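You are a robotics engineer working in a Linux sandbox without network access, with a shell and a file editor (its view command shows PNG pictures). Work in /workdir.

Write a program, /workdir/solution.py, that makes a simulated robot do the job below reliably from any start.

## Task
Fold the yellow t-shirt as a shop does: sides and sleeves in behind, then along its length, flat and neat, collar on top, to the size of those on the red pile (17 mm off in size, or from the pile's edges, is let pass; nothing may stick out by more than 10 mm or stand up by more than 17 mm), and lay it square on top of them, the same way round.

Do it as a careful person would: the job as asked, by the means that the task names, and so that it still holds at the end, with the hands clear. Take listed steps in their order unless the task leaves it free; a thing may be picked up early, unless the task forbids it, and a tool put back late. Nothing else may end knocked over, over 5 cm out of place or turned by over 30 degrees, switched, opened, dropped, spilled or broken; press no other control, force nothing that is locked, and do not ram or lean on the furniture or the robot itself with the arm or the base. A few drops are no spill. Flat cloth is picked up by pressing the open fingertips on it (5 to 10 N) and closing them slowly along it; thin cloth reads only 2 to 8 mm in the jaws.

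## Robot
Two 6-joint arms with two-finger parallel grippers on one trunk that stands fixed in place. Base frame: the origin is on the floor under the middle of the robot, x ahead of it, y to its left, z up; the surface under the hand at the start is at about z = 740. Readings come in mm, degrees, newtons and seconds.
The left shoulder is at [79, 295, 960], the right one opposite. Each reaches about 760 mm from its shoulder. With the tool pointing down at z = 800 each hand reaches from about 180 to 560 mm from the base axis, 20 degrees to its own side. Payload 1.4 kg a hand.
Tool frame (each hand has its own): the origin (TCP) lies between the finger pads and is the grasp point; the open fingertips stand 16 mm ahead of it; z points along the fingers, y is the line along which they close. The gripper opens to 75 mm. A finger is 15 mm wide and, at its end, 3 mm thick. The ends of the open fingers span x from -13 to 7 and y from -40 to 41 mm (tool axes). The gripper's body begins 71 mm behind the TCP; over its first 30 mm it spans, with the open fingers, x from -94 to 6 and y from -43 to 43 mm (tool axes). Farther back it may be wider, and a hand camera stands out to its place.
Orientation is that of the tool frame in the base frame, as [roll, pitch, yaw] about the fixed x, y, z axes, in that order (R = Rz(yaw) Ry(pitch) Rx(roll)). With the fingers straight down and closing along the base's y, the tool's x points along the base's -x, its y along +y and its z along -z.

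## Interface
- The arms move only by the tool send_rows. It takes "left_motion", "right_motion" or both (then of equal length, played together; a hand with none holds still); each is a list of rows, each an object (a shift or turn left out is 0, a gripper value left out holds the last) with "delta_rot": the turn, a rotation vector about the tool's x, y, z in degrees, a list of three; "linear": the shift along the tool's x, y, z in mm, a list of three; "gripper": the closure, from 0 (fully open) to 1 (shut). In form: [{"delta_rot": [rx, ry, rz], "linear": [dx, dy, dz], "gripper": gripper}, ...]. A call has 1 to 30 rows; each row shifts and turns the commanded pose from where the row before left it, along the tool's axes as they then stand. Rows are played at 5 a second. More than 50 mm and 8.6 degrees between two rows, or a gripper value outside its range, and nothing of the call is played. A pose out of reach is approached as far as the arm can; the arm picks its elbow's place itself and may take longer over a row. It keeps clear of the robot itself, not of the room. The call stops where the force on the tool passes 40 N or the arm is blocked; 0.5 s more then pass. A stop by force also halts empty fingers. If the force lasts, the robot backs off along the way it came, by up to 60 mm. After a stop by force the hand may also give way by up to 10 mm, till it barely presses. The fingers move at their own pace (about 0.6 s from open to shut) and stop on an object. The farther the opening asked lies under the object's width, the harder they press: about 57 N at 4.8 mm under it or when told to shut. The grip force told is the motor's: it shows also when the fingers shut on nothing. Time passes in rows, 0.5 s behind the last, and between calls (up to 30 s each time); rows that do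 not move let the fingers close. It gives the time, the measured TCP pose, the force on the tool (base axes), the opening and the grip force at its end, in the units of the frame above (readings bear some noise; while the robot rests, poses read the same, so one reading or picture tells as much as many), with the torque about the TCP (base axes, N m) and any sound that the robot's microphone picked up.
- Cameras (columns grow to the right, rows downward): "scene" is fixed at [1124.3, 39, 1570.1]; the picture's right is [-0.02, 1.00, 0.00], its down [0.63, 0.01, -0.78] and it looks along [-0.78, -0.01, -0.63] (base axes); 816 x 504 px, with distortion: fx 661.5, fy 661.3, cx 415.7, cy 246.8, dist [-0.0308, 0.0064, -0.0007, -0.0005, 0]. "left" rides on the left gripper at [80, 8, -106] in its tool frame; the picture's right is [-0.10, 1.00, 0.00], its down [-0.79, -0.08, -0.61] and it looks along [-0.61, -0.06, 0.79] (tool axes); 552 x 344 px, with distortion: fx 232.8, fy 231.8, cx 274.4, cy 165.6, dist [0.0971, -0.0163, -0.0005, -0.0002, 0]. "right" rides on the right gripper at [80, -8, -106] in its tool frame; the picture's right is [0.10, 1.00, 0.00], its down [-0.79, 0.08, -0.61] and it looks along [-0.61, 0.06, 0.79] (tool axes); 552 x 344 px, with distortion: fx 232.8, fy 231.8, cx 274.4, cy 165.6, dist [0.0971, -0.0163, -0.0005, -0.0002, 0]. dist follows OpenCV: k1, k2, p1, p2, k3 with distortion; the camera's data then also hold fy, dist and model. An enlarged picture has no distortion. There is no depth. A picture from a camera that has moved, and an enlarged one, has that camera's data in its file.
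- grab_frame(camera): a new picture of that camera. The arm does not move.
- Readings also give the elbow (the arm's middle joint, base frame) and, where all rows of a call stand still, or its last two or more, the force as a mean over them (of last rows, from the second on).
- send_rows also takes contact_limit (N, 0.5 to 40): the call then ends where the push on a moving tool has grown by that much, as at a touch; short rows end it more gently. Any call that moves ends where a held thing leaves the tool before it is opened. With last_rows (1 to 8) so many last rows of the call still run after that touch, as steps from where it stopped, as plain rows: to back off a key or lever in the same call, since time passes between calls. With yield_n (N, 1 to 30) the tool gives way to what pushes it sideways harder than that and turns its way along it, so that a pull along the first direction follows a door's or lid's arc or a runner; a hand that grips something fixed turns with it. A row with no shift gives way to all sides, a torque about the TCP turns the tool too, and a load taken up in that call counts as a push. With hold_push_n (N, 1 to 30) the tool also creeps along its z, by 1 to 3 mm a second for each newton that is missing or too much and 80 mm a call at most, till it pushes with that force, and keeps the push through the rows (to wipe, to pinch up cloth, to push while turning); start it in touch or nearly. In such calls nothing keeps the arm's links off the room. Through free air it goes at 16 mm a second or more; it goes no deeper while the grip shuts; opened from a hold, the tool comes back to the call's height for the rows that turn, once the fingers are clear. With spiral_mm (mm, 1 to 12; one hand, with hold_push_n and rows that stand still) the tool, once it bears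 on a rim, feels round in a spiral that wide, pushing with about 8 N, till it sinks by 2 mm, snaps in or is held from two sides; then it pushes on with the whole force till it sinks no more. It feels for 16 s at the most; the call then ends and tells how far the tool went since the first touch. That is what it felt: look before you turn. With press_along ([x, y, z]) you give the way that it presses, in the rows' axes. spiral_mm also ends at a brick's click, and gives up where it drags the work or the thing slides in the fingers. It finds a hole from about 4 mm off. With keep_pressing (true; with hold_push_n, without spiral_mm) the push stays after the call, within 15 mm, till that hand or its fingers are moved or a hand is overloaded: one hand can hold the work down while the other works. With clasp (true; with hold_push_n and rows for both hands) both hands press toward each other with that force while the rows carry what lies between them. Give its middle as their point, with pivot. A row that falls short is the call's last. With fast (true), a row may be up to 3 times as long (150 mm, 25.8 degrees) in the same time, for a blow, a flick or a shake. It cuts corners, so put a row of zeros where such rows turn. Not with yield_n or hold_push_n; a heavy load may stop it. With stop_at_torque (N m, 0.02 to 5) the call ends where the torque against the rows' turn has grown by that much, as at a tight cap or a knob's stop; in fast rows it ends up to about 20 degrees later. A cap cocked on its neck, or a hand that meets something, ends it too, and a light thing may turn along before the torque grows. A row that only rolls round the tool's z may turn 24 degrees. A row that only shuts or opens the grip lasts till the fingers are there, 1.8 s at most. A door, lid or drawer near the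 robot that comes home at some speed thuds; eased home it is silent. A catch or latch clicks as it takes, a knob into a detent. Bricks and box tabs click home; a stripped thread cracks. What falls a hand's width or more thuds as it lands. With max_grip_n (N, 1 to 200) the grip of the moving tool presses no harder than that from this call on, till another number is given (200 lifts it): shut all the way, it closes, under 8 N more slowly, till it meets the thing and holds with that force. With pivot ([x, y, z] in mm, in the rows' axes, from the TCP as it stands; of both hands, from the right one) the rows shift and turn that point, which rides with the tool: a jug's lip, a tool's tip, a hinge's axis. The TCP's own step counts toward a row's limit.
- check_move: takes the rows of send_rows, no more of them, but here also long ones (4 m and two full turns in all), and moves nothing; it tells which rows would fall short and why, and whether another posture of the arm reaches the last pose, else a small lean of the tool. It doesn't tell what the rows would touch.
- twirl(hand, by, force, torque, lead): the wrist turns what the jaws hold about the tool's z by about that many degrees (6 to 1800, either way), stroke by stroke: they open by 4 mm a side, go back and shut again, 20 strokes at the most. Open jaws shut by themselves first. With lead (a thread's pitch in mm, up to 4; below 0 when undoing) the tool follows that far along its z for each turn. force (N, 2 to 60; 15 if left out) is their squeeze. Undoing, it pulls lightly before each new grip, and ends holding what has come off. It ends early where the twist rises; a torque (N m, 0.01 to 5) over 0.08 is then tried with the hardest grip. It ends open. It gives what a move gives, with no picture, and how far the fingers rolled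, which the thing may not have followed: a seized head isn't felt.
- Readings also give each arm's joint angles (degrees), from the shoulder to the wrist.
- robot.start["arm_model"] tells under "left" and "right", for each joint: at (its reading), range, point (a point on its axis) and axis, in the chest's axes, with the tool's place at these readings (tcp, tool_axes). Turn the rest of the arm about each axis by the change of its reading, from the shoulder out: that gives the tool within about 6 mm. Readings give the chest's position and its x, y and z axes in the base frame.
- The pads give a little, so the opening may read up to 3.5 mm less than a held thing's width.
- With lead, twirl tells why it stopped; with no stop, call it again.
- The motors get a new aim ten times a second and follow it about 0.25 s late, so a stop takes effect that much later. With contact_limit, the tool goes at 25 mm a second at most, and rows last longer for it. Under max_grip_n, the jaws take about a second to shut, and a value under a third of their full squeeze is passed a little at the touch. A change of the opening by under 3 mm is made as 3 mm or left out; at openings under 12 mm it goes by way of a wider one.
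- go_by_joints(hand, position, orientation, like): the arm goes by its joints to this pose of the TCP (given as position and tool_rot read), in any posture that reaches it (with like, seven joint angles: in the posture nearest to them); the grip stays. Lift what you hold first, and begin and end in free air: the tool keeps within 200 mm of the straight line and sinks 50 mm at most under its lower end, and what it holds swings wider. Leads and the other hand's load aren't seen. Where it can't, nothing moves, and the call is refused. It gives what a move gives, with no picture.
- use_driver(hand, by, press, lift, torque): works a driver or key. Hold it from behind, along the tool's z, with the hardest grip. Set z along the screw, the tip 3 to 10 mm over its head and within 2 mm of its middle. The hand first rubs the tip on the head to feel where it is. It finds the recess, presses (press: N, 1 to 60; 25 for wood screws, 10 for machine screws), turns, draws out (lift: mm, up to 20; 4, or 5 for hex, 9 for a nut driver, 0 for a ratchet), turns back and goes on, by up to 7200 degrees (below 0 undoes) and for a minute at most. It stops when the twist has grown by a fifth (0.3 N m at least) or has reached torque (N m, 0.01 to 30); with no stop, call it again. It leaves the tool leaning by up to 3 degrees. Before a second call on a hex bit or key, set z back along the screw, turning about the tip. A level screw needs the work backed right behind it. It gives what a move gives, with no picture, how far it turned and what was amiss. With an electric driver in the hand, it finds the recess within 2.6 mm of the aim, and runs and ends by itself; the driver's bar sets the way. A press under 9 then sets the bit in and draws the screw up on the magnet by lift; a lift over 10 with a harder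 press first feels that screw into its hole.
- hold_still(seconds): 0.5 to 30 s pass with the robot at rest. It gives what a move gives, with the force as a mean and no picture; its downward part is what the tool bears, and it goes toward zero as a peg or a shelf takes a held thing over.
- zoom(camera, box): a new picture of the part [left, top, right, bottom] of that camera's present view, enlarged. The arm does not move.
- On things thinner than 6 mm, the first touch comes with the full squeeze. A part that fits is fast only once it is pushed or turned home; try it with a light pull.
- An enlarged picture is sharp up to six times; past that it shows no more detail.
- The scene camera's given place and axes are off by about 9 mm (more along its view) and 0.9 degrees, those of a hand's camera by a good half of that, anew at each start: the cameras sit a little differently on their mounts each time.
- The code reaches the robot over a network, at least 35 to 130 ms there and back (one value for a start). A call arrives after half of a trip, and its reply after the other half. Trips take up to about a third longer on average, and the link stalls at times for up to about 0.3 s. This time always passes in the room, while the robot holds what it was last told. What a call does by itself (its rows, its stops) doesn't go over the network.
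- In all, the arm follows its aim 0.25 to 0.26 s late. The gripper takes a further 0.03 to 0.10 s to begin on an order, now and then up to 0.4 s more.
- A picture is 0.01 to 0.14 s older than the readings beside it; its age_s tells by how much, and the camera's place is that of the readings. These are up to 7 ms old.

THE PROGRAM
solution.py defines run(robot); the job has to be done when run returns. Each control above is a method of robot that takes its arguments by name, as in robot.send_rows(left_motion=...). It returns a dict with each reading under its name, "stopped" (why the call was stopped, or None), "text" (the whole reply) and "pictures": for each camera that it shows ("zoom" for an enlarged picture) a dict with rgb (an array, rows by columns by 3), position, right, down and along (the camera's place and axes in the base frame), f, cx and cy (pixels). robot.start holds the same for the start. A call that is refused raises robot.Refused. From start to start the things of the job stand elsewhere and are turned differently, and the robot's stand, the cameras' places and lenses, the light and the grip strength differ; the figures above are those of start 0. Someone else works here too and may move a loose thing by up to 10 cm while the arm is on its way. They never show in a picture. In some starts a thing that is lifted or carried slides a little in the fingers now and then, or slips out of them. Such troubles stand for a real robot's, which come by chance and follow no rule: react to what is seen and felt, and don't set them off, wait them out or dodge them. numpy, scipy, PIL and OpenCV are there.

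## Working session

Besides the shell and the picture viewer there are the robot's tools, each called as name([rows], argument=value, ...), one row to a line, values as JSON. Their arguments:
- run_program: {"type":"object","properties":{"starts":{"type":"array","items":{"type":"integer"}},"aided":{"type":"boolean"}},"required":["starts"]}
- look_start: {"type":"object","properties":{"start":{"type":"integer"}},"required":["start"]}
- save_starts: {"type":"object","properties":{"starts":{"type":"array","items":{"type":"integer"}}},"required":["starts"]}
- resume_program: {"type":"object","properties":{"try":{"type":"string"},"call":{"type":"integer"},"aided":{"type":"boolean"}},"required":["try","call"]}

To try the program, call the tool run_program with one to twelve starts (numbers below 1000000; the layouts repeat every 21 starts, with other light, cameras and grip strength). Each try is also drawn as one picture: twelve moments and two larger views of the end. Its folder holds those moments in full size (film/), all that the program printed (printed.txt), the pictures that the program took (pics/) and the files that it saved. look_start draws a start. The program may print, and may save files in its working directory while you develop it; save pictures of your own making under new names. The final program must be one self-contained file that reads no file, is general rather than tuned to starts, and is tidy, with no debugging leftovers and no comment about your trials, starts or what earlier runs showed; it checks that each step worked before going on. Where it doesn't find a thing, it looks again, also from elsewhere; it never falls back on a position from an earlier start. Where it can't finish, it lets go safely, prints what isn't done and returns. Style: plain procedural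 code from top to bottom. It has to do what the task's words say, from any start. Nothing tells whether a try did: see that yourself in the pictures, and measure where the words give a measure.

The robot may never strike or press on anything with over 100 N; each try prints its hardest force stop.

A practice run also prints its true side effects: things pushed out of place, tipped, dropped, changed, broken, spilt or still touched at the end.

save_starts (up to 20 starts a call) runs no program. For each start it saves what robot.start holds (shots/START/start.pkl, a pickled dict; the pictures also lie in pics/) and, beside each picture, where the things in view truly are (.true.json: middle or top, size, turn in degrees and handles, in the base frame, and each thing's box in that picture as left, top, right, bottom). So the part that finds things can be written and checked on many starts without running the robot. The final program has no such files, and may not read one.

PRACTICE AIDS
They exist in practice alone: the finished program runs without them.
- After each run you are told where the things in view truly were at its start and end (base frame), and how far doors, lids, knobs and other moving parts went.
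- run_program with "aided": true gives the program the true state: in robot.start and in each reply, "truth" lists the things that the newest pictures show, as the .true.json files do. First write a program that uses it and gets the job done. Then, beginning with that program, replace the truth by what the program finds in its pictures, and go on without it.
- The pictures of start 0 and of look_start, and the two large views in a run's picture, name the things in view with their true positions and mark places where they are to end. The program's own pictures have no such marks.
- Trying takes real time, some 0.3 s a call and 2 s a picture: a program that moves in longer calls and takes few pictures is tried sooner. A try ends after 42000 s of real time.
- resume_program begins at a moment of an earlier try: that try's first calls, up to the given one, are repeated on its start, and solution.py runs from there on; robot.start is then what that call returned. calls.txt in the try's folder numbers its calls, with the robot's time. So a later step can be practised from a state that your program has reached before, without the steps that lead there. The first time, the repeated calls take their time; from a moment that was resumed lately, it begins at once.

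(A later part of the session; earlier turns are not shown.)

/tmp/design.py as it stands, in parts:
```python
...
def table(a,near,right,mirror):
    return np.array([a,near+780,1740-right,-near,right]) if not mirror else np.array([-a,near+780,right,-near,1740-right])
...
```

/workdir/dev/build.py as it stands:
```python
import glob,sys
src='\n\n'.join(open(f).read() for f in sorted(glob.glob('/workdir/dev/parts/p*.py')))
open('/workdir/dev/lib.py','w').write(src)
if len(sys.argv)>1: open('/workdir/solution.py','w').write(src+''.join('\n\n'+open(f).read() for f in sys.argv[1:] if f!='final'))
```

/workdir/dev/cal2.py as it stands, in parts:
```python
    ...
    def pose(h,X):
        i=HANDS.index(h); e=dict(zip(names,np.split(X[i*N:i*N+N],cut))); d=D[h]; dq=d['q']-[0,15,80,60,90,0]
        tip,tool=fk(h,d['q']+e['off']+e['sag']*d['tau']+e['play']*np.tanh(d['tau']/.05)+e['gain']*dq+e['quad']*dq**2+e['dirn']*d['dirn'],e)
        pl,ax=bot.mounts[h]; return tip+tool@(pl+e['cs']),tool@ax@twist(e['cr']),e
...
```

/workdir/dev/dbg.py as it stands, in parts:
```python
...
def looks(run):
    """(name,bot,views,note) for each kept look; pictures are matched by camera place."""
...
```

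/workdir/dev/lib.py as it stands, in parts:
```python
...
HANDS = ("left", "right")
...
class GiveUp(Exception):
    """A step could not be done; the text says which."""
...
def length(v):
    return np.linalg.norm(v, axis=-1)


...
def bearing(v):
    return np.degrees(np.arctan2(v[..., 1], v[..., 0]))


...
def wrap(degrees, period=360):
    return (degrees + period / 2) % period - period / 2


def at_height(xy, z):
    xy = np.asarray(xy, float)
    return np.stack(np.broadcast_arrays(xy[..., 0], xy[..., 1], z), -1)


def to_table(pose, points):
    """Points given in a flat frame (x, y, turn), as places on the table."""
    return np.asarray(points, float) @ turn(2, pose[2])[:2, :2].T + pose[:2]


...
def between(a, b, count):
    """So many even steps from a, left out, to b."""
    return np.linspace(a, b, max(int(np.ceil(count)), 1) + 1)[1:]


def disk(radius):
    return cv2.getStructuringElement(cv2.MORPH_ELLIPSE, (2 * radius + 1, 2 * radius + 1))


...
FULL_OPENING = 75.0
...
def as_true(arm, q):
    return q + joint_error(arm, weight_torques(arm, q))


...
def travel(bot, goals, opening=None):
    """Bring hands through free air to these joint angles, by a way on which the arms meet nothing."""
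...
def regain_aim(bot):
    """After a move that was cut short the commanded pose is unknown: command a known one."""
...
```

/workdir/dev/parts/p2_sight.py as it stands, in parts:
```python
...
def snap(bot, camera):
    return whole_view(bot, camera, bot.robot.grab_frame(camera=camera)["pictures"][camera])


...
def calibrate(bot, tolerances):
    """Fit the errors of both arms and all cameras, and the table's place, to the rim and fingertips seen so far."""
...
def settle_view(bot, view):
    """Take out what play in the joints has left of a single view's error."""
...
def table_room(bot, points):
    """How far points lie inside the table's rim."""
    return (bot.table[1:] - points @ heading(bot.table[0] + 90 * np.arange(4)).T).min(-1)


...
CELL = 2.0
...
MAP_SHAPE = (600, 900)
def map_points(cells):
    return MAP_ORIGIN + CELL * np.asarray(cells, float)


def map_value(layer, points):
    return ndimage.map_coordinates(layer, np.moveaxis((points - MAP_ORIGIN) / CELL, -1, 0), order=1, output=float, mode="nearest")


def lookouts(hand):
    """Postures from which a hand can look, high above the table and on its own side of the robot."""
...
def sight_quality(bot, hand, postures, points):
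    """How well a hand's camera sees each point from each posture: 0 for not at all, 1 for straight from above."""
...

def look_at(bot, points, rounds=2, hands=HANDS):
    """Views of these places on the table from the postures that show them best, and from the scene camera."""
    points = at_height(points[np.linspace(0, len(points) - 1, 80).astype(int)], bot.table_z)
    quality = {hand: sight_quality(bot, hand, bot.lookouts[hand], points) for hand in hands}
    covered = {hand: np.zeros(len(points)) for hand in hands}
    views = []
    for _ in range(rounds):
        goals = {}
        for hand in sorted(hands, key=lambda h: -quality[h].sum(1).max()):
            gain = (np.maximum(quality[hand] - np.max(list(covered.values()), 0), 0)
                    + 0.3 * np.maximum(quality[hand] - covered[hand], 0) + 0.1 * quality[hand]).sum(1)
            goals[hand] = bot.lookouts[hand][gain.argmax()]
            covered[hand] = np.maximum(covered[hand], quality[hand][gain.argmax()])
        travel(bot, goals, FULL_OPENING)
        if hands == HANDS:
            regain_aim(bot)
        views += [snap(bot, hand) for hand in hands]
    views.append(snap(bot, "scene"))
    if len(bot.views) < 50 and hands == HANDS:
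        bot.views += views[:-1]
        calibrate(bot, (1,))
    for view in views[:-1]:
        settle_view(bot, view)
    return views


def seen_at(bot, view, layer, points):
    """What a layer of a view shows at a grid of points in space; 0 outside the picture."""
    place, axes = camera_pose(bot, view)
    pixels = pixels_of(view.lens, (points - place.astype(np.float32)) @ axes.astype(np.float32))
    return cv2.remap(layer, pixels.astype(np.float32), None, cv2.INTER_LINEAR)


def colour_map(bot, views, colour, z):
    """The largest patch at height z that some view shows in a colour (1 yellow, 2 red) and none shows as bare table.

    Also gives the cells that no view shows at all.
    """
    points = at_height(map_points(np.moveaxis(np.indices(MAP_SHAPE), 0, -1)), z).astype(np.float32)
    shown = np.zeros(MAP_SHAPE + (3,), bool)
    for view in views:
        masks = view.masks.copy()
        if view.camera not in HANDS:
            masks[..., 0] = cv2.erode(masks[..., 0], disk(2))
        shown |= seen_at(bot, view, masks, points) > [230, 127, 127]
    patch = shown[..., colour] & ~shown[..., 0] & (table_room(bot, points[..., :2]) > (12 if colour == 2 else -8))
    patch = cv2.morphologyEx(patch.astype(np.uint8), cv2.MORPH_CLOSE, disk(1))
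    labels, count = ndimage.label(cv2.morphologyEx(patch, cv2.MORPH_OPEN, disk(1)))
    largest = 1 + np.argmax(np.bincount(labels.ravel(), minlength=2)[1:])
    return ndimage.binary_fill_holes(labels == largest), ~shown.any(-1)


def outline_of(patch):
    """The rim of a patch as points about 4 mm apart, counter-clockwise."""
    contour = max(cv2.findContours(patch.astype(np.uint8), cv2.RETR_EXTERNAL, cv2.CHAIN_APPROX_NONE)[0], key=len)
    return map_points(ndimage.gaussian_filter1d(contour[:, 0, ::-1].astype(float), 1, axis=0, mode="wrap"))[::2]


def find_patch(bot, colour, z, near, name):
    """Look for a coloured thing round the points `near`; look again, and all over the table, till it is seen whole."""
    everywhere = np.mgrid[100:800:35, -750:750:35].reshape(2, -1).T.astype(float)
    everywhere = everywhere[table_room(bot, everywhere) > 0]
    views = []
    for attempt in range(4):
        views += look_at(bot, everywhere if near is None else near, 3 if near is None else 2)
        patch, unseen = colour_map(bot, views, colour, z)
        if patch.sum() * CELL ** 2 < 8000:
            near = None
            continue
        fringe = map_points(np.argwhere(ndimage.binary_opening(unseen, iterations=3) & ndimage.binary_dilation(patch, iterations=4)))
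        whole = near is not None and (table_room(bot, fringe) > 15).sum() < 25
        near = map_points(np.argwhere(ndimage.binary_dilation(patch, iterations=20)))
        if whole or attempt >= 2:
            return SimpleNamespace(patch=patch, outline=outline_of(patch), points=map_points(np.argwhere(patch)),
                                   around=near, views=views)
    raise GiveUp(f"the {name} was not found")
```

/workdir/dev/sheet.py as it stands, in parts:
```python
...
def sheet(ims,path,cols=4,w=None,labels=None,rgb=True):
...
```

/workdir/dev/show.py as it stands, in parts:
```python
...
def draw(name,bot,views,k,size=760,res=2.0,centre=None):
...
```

View /workdir/view/a.png

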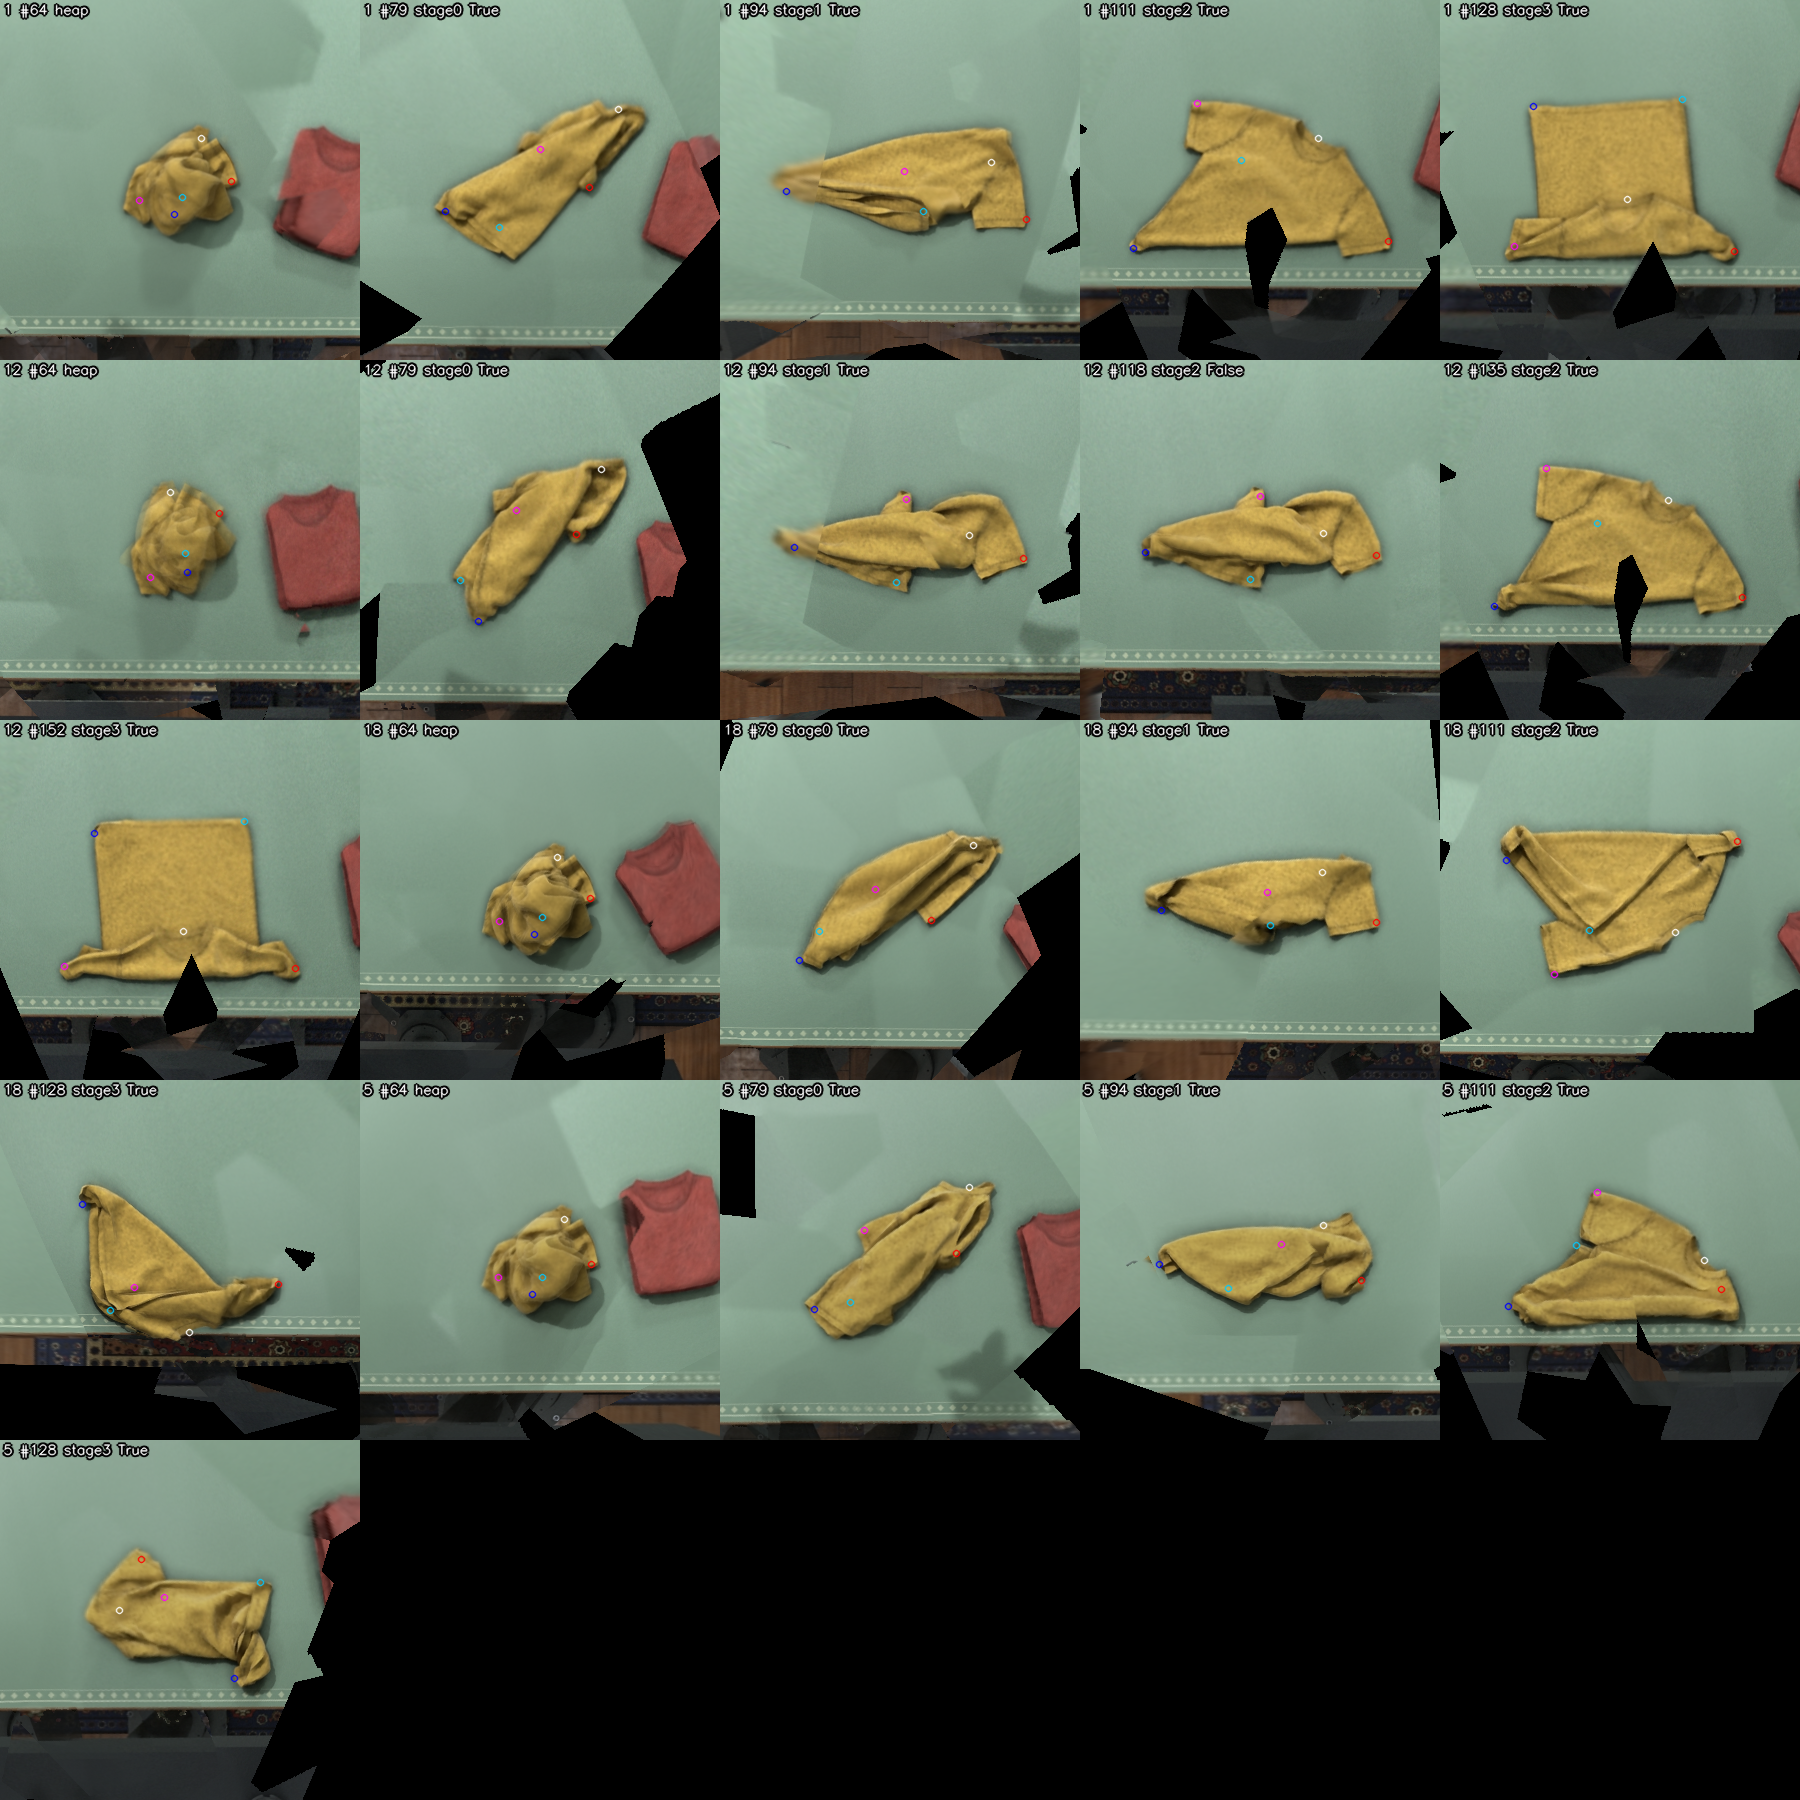

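View /workdir/start0/pics/000_scene.png

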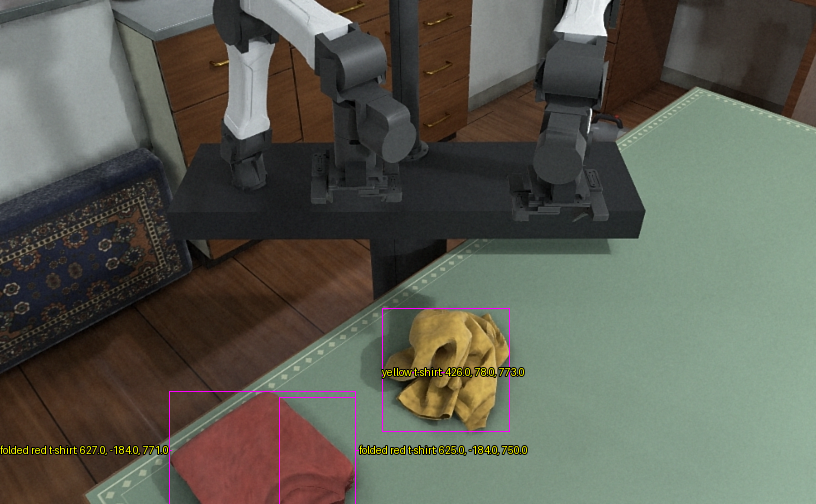

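```bash
cd /workdir; dev/py dev/show.py 007 1 12 k=-2: cols=2 res=0.75 size=600
```

```text
(no output)
```

View /workdir/view/a.png

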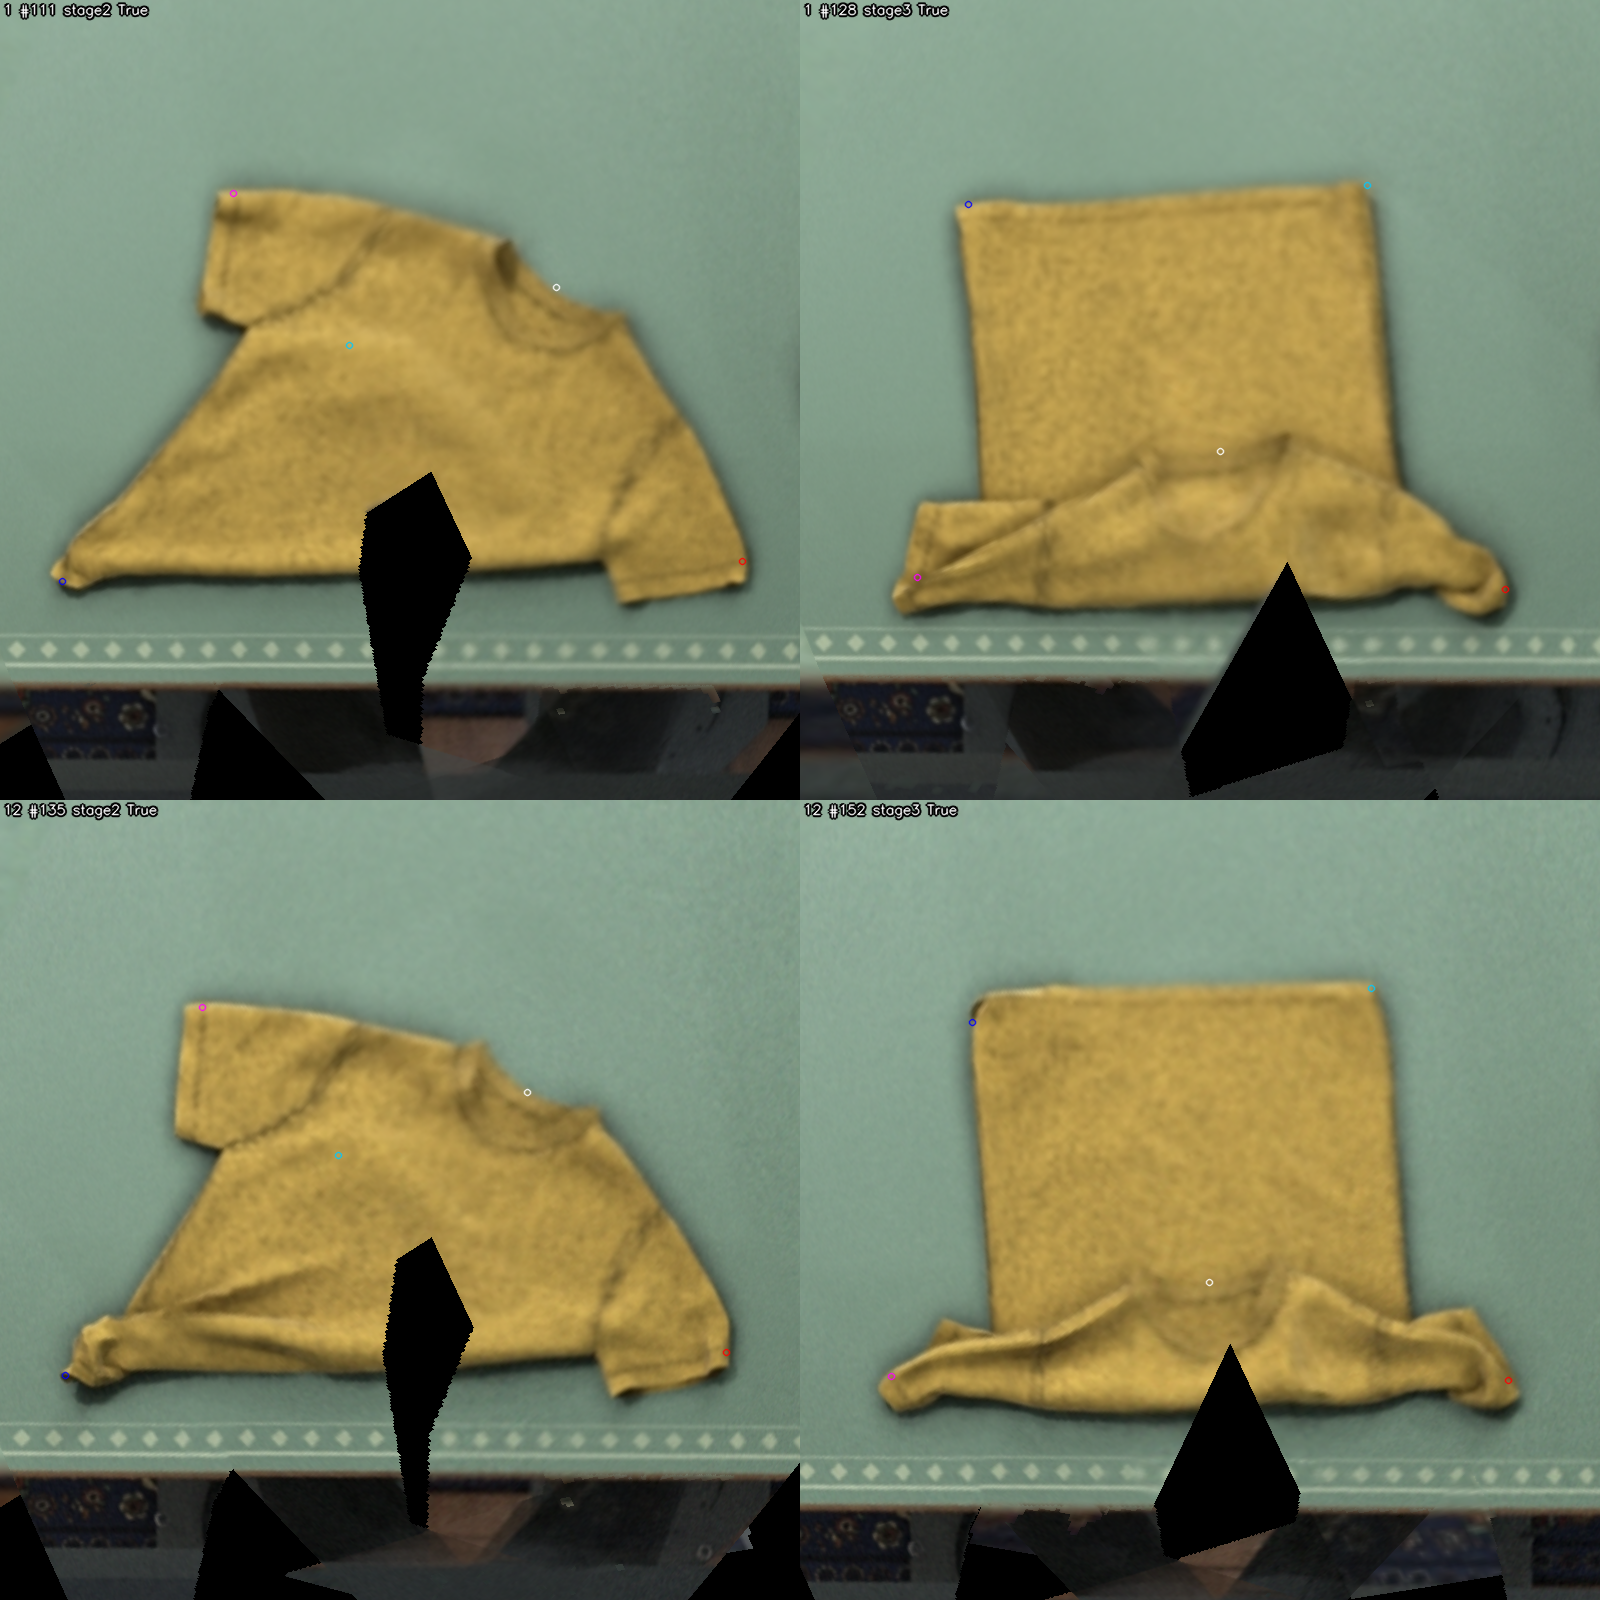

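```bash
cd /workdir/dev; python3 - <<'EOF'
s=open('parts/p2_sight.py').read()
a=s.index('def look_at(bot'); b=s.index('def seen_at(bot')
s=s[:a]+'''def look_at(bot, points, views, hands=HANDS):
    """New views of places on the table, from the postures that add most to the given views.

    Gives none where these already show the places about as well as they can be seen.
    """
    points = at_height(points[np.linspace(0, len(points) - 1, 120).astype(int)], bot.table_z)
    quality = {hand: sight_quality(bot, hand, bot.lookouts[hand], points) for hand in hands}
    covered = {hand: np.zeros(len(points)) for hand in HANDS}
    for view in views:
        if view.camera in HANDS:
            seen = sight_quality(bot, view.camera, as_true(bot.arms[view.camera], view.q)[None], points)[0]
            covered[view.camera] = np.maximum(covered[view.camera], seen)
    best = np.max([quality[hand].max(0) for hand in hands], 0)
    if len(views) > 3 and (np.maximum(*covered.values()) < 0.78 * best).sum() < 2:
        return []
    goals = {}
    for hand in sorted(hands, key=lambda h: -quality[h].sum(1).max()):
        gain = (np.maximum(quality[hand] - np.maximum(*covered.values()), 0) ** 1.5
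                + 0.1 * np.maximum(quality[hand] - covered[hand], 0) + 0.02 * quality[hand]).sum(1)
        goals[hand] = bot.lookouts[hand][gain.argmax()]
        covered[hand] = np.maximum(covered[hand], quality[hand][gain.argmax()])
    travel(bot, goals, FULL_OPENING)
    if hands == HANDS:
        regain_aim(bot)
    new = [snap(bot, hand) for hand in hands]
    if len(bot.views) < 50 and hands == HANDS:
        bot.views += new
        calibrate(bot, (1,))
    for view in new:
        settle_view(bot, view)
    return new


'''+s[b:]
a=s.index('def colour_map(bot'); b=s.index('def outline_of(patch')
s=s[:a]+'''def colour_map(bot, views, colour, z):
    """The largest patch at height z that some view shows in a colour (1 yellow, 2 red) and none shows as bare table."""
    points = at_height(map_points(np.moveaxis(np.indices(MAP_SHAPE), 0, -1)), z).astype(np.float32)
    shown = np.zeros(MAP_SHAPE + (3,), bool)
    for view in views:
        masks = view.masks.copy()
        if view.camera not in HANDS:
            masks[..., 0] = cv2.erode(masks[..., 0], disk(2))
        shown |= seen_at(bot, view, masks, points) > [230, 127, 127]
    patch = shown[..., colour] & ~shown[..., 0] & (table_room(bot, points[..., :2]) > (12 if colour == 2 else -8))
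    patch = cv2.morphologyEx(patch.astype(np.uint8), cv2.MORPH_CLOSE, disk(1))
    labels, count = ndimage.label(cv2.morphologyEx(patch, cv2.MORPH_OPEN, disk(1)))
    largest = 1 + np.argmax(np.bincount(labels.ravel(), minlength=2)[1:])
    return ndimage.binary_fill_holes(labels == largest)


'''+s[b:]
a=s.index('def find_patch(bot')
s=s[:a]+'''def shape_of(patch):
    """A patch with its outline, its cells and a map of the distance from it (below 0 inside)."""
    inside, outside = (cv2.distanceTransform(x.astype(np.uint8), cv2.DIST_L2, 5) for x in (patch, ~patch))
    return SimpleNamespace(patch=patch, outline=outline_of(patch), points=map_points(np.argwhere(patch)),
                           distance=CELL * np.where(patch, 0.5 - inside, outside - 0.5))


def find_patch(bot, colour, z, near, name):
    """Look for a coloured thing round the points `near`, or all over the table; look again till it is seen whole."""
    everywhere = np.mgrid[100:800:35, -750:750:35].reshape(2, -1).T.astype(float)
    everywhere = everywhere[table_room(bot, everywhere) > 0]
    views, shape = [], None
    for _ in range(6):
        new = look_at(bot, everywhere if near is None else near, views)
        if not new:
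            break
        views += new if views else [snap(bot, "scene")] + new
        patch = colour_map(bot, views, colour, z)
        shape = shape_of(patch) if patch.sum() * CELL ** 2 > 8000 else None
        near = None if shape is None else map_points(np.argwhere(np.abs(shape.distance - 10) < 15))
    if shape is None:
        raise GiveUp(f"the {name} was not found")
    shape.views = views
    return shape
'''
open('parts/p2_sight.py','w').write(s)

open('parts/p3a_shape.py','w').write('''# ---------------------------------------------------------------- the shirt's shape

# One half of the flat shirt's outline in its own frame: x toward the collar, from the collar's top.
HALF_SHIRT = np.array([[-18.0, 0], [-13, 30], [0, 53], [-33, 134], [-66, 190], [-103, 243], [-182, 200], [-165, 157],
                       [-410, 152], [-410, 0]])
SHIRT_CORNERS = np.vstack([HALF_SHIRT, HALF_SHIRT[-2::-1] * [1, -1]])
SHIRT_RIM = np.vstack([between(a, b, length(b - a) / 7) for a, b in zip(SHIRT_CORNERS, SHIRT_CORNERS[1:])])
RIM_X, RIM_Y = SHIRT_RIM[:, 0], np.abs(SHIRT_RIM[:, 1])
TOP_RIM = RIM_X > -200
YOKE_RIM = (RIM_X > -60)
BODY_RIM = (RIM_X < -215) | (RIM_X > -40)
HEM_RIM = RIM_X < -260


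def outward(outline, reach):
    """Bearings of a counter-clockwise outline's outer side."""
    return bearing(np.roll(outline, -reach, 0) - np.roll(outline, reach, 0)) - 90


def rim_gaps(shirt, pose, rim=SHIRT_RIM):
    """For each point of a model's rim: how far outside the shirt it lies, and how well it lies on the outline (0 to 1)."""
    places = to_table(pose, rim)
    nearest = cKDTree(shirt.outline).query(places)[1]
    skew = wrap(outward(shirt.outline, 3)[nearest] - outward(rim, 2) - pose[2])
    gaps = map_value(shirt.distance, places)
    return gaps, np.exp(-(gaps / 9) ** 2 - (skew / 30) ** 2)


def settle_pose(shirt, pose, points):
    return least_squares(lambda p: map_value(shirt.distance, to_table(p, points)), pose, loss="cauchy", f_scale=4,
                         x_scale=[1, 1, 0.3], diff_step=None, max_nfev=25).x


def match_rim(shirt, part, rim=SHIRT_RIM):
    """The pose in which a part of a model's rim lies best on the shirt's outline, and the share of it that does."""
    outline, bearings = shirt.outline[::2], outward(shirt.outline, 3)[::2]
    points, middle = rim[part], rim[part].mean(0)
    corner = outline.mean(0) - 600
    peaks = []
    for angle in np.arange(0, 360, 3.0):
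        seen, model = np.nonzero(np.abs(wrap(bearings[:, None] - outward(rim, 2)[part] - angle)) < 20)
        cells = np.clip((outline[seen] - to_table(np.array([0, 0, angle]), points[model] - middle) - corner) / 6, 0, 199).astype(int)
        votes = cv2.GaussianBlur(np.bincount(cells @ [200, 1], minlength=40000).reshape(200, 200).astype(np.float32), (0, 0), 1.1)
        place = corner + 6 * (np.array(np.unravel_index(votes.argmax(), votes.shape)) + 0.5)
        peaks.append((votes.max(), np.r_[to_table(np.r_[place, angle], -middle), angle]))
    heights = np.array([height for height, _ in peaks])
    summits = np.flatnonzero(heights == ndimage.maximum_filter1d(heights, 7, mode="wrap"))
    poses = [settle_pose(shirt, peaks[i][1], points) for i in summits[np.argsort(-heights[summits])[:5]]]
    shares = [rim_gaps(shirt, pose, rim)[1][part].mean() for pose in poses]
    return poses[np.argmax(shares)], max(shares)
''')
EOF
cd parts; mv p3a_shape.py p2z_shape.py; cd ..; python3 build.py
cat > t_match.py <<'EOF'
from dbg import *
from show import draw
import glob,os
def reshape(bot,views,z=3):
    s=shape_of(colour_map(bot,views,1,bot.table_z+z)); s.views=views; return s
if __name__=='__main__':
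    ims=[];lab=[]
    for r in sys.argv[1:]:
        for name,bot,views,k in looks(r)[1:]:
            s=reshape(bot,views); t=time.time()
            res=[match_rim(s,p) for p in (TOP_RIM,YOKE_RIM,HEM_RIM)]
            k['lines']=[to_table(res[0][0],SHIRT_CORNERS)]; k['marks']=to_table(res[2][0],[[-410,152],[-410,-152]])
            print(r,name,[round(x[1],2) for x in res],round(time.time()-t,2))
            ims.append(draw(name,bot,views,k,700,2.4)); lab.append(f"{r[9:]} {name[:6]} "+' '.join('%.2f'%x[1] for x in res))
    sheet(ims,'/workdir/view/a.png',6,labels=lab)
EOF
./py t_match.py 007_start{1,12,18,5,2,4,6,7,8,9,10,15}
```

```text
007_start1 stage0 True [np.float64(0.28), np.float64(0.45), np.float64(0.48)] 0.17
007_start1 stage1 True [np.float64(0.28), np.float64(0.49), np.float64(0.5)] 0.17
007_start1 stage2 True [np.float64(0.7), np.float64(0.82), np.float64(0.46)] 0.18
007_start1 stage3 True [np.float64(0.29), np.float64(0.39), np.float64(0.94)] 0.18
007_start12 stage0 True [np.float64(0.28), np.float64(0.54), np.float64(0.36)] 0.15
007_start12 stage1 True [np.float64(0.29), np.float64(0.48), np.float64(0.35)] 0.18
007_start12 stage2 False [np.float64(0.25), np.float64(0.52), np.float64(0.41)] 0.17
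007_start12 stage2 True [np.float64(0.65), np.float64(0.83), np.float64(0.46)] 0.18
007_start12 stage3 True [np.float64(0.32), np.float64(0.44), np.float64(0.89)] 0.18
007_start18 stage0 True [np.float64(0.51), np.float64(0.78), np.float64(0.33)] 0.16
007_start18 stage1 True [np.float64(0.3), np.float64(0.46), np.float64(0.53)] 0.16
007_start18 stage2 True [np.float64(0.49), np.float64(0.73), np.float64(0.52)] 0.16
007_start18 stage3 True [np.float64(0.33), np.float64(0.66), np.float64(0.48)] 0.16
007_start5 stage0 True [np.float64(0.26), np.float64(0.6), np.float64(0.41)] 0.17
007_start5 stage1 True [np.float64(0.27), np.float64(0.54), np.float64(0.48)] 0.15
007_start5 stage2 True [np.float64(0.46), np.float64(0.73), np.float64(0.52)] 0.17
007_start5 stage3 True [np.float64(0.27), np.float64(0.45), np.float64(0.48)] 0.16
007_start2 stage0 True [np.float64(0.32), np.float64(0.55), np.float64(0.49)] 0.15
007_start2 stage1 True [np.float64(0.29), np.float64(0.43), np.float64(0.59)] 0.18
007_start4 stage0 True [np.float64(0.36), np.float64(0.54), np.float64(0.41)] 0.16
007_start4 stage1 True [np.float64(0.26), np.float64(0.51), np.float64(0.48)] 0.18
007_start6 stage0 True [np.float64(0.37), np.float64(0.51), np.float64(0.37)] 0.16
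007_start6 stage1 True [np.float64(0.28), np.float64(0.45), np.float64(0.6)] 0.18
007_start7 stage0 True [np.float64(0.35), np.float64(0.57), np.float64(0.46)] 0.17
007_start7 stage1 True [np.float64(0.32), np.float64(0.54), np.float64(0.41)] 0.18
007_start8 stage0 True [np.float64(0.34), np.float64(0.52), np.float64(0.4)] 0.17
007_start8 stage1 True [np.float64(0.39), np.float64(0.65), np.float64(0.43)] 0.18
007_start9 stage0 True [np.float64(0.31), np.float64(0.65), np.float64(0.43)] 0.16
007_start9 stage1 True [np.float64(0.26), np.float64(0.48), np.float64(0.51)] 0.18
007_start10 stage0 True [np.float64(0.28), np.float64(0.51), np.float64(0.59)] 0.16
007_start10 stage1 True [np.float64(0.24), np.float64(0.41), np.float64(0.53)] 0.15
007_start15 stage0 True [np.float64(0.22), np.float64(0.43), np.float64(0.42)] 0.16
007_start15 stage1 True [np.float64(0.32), np.float64(0.56), np.float64(0.49)] 0.17
```

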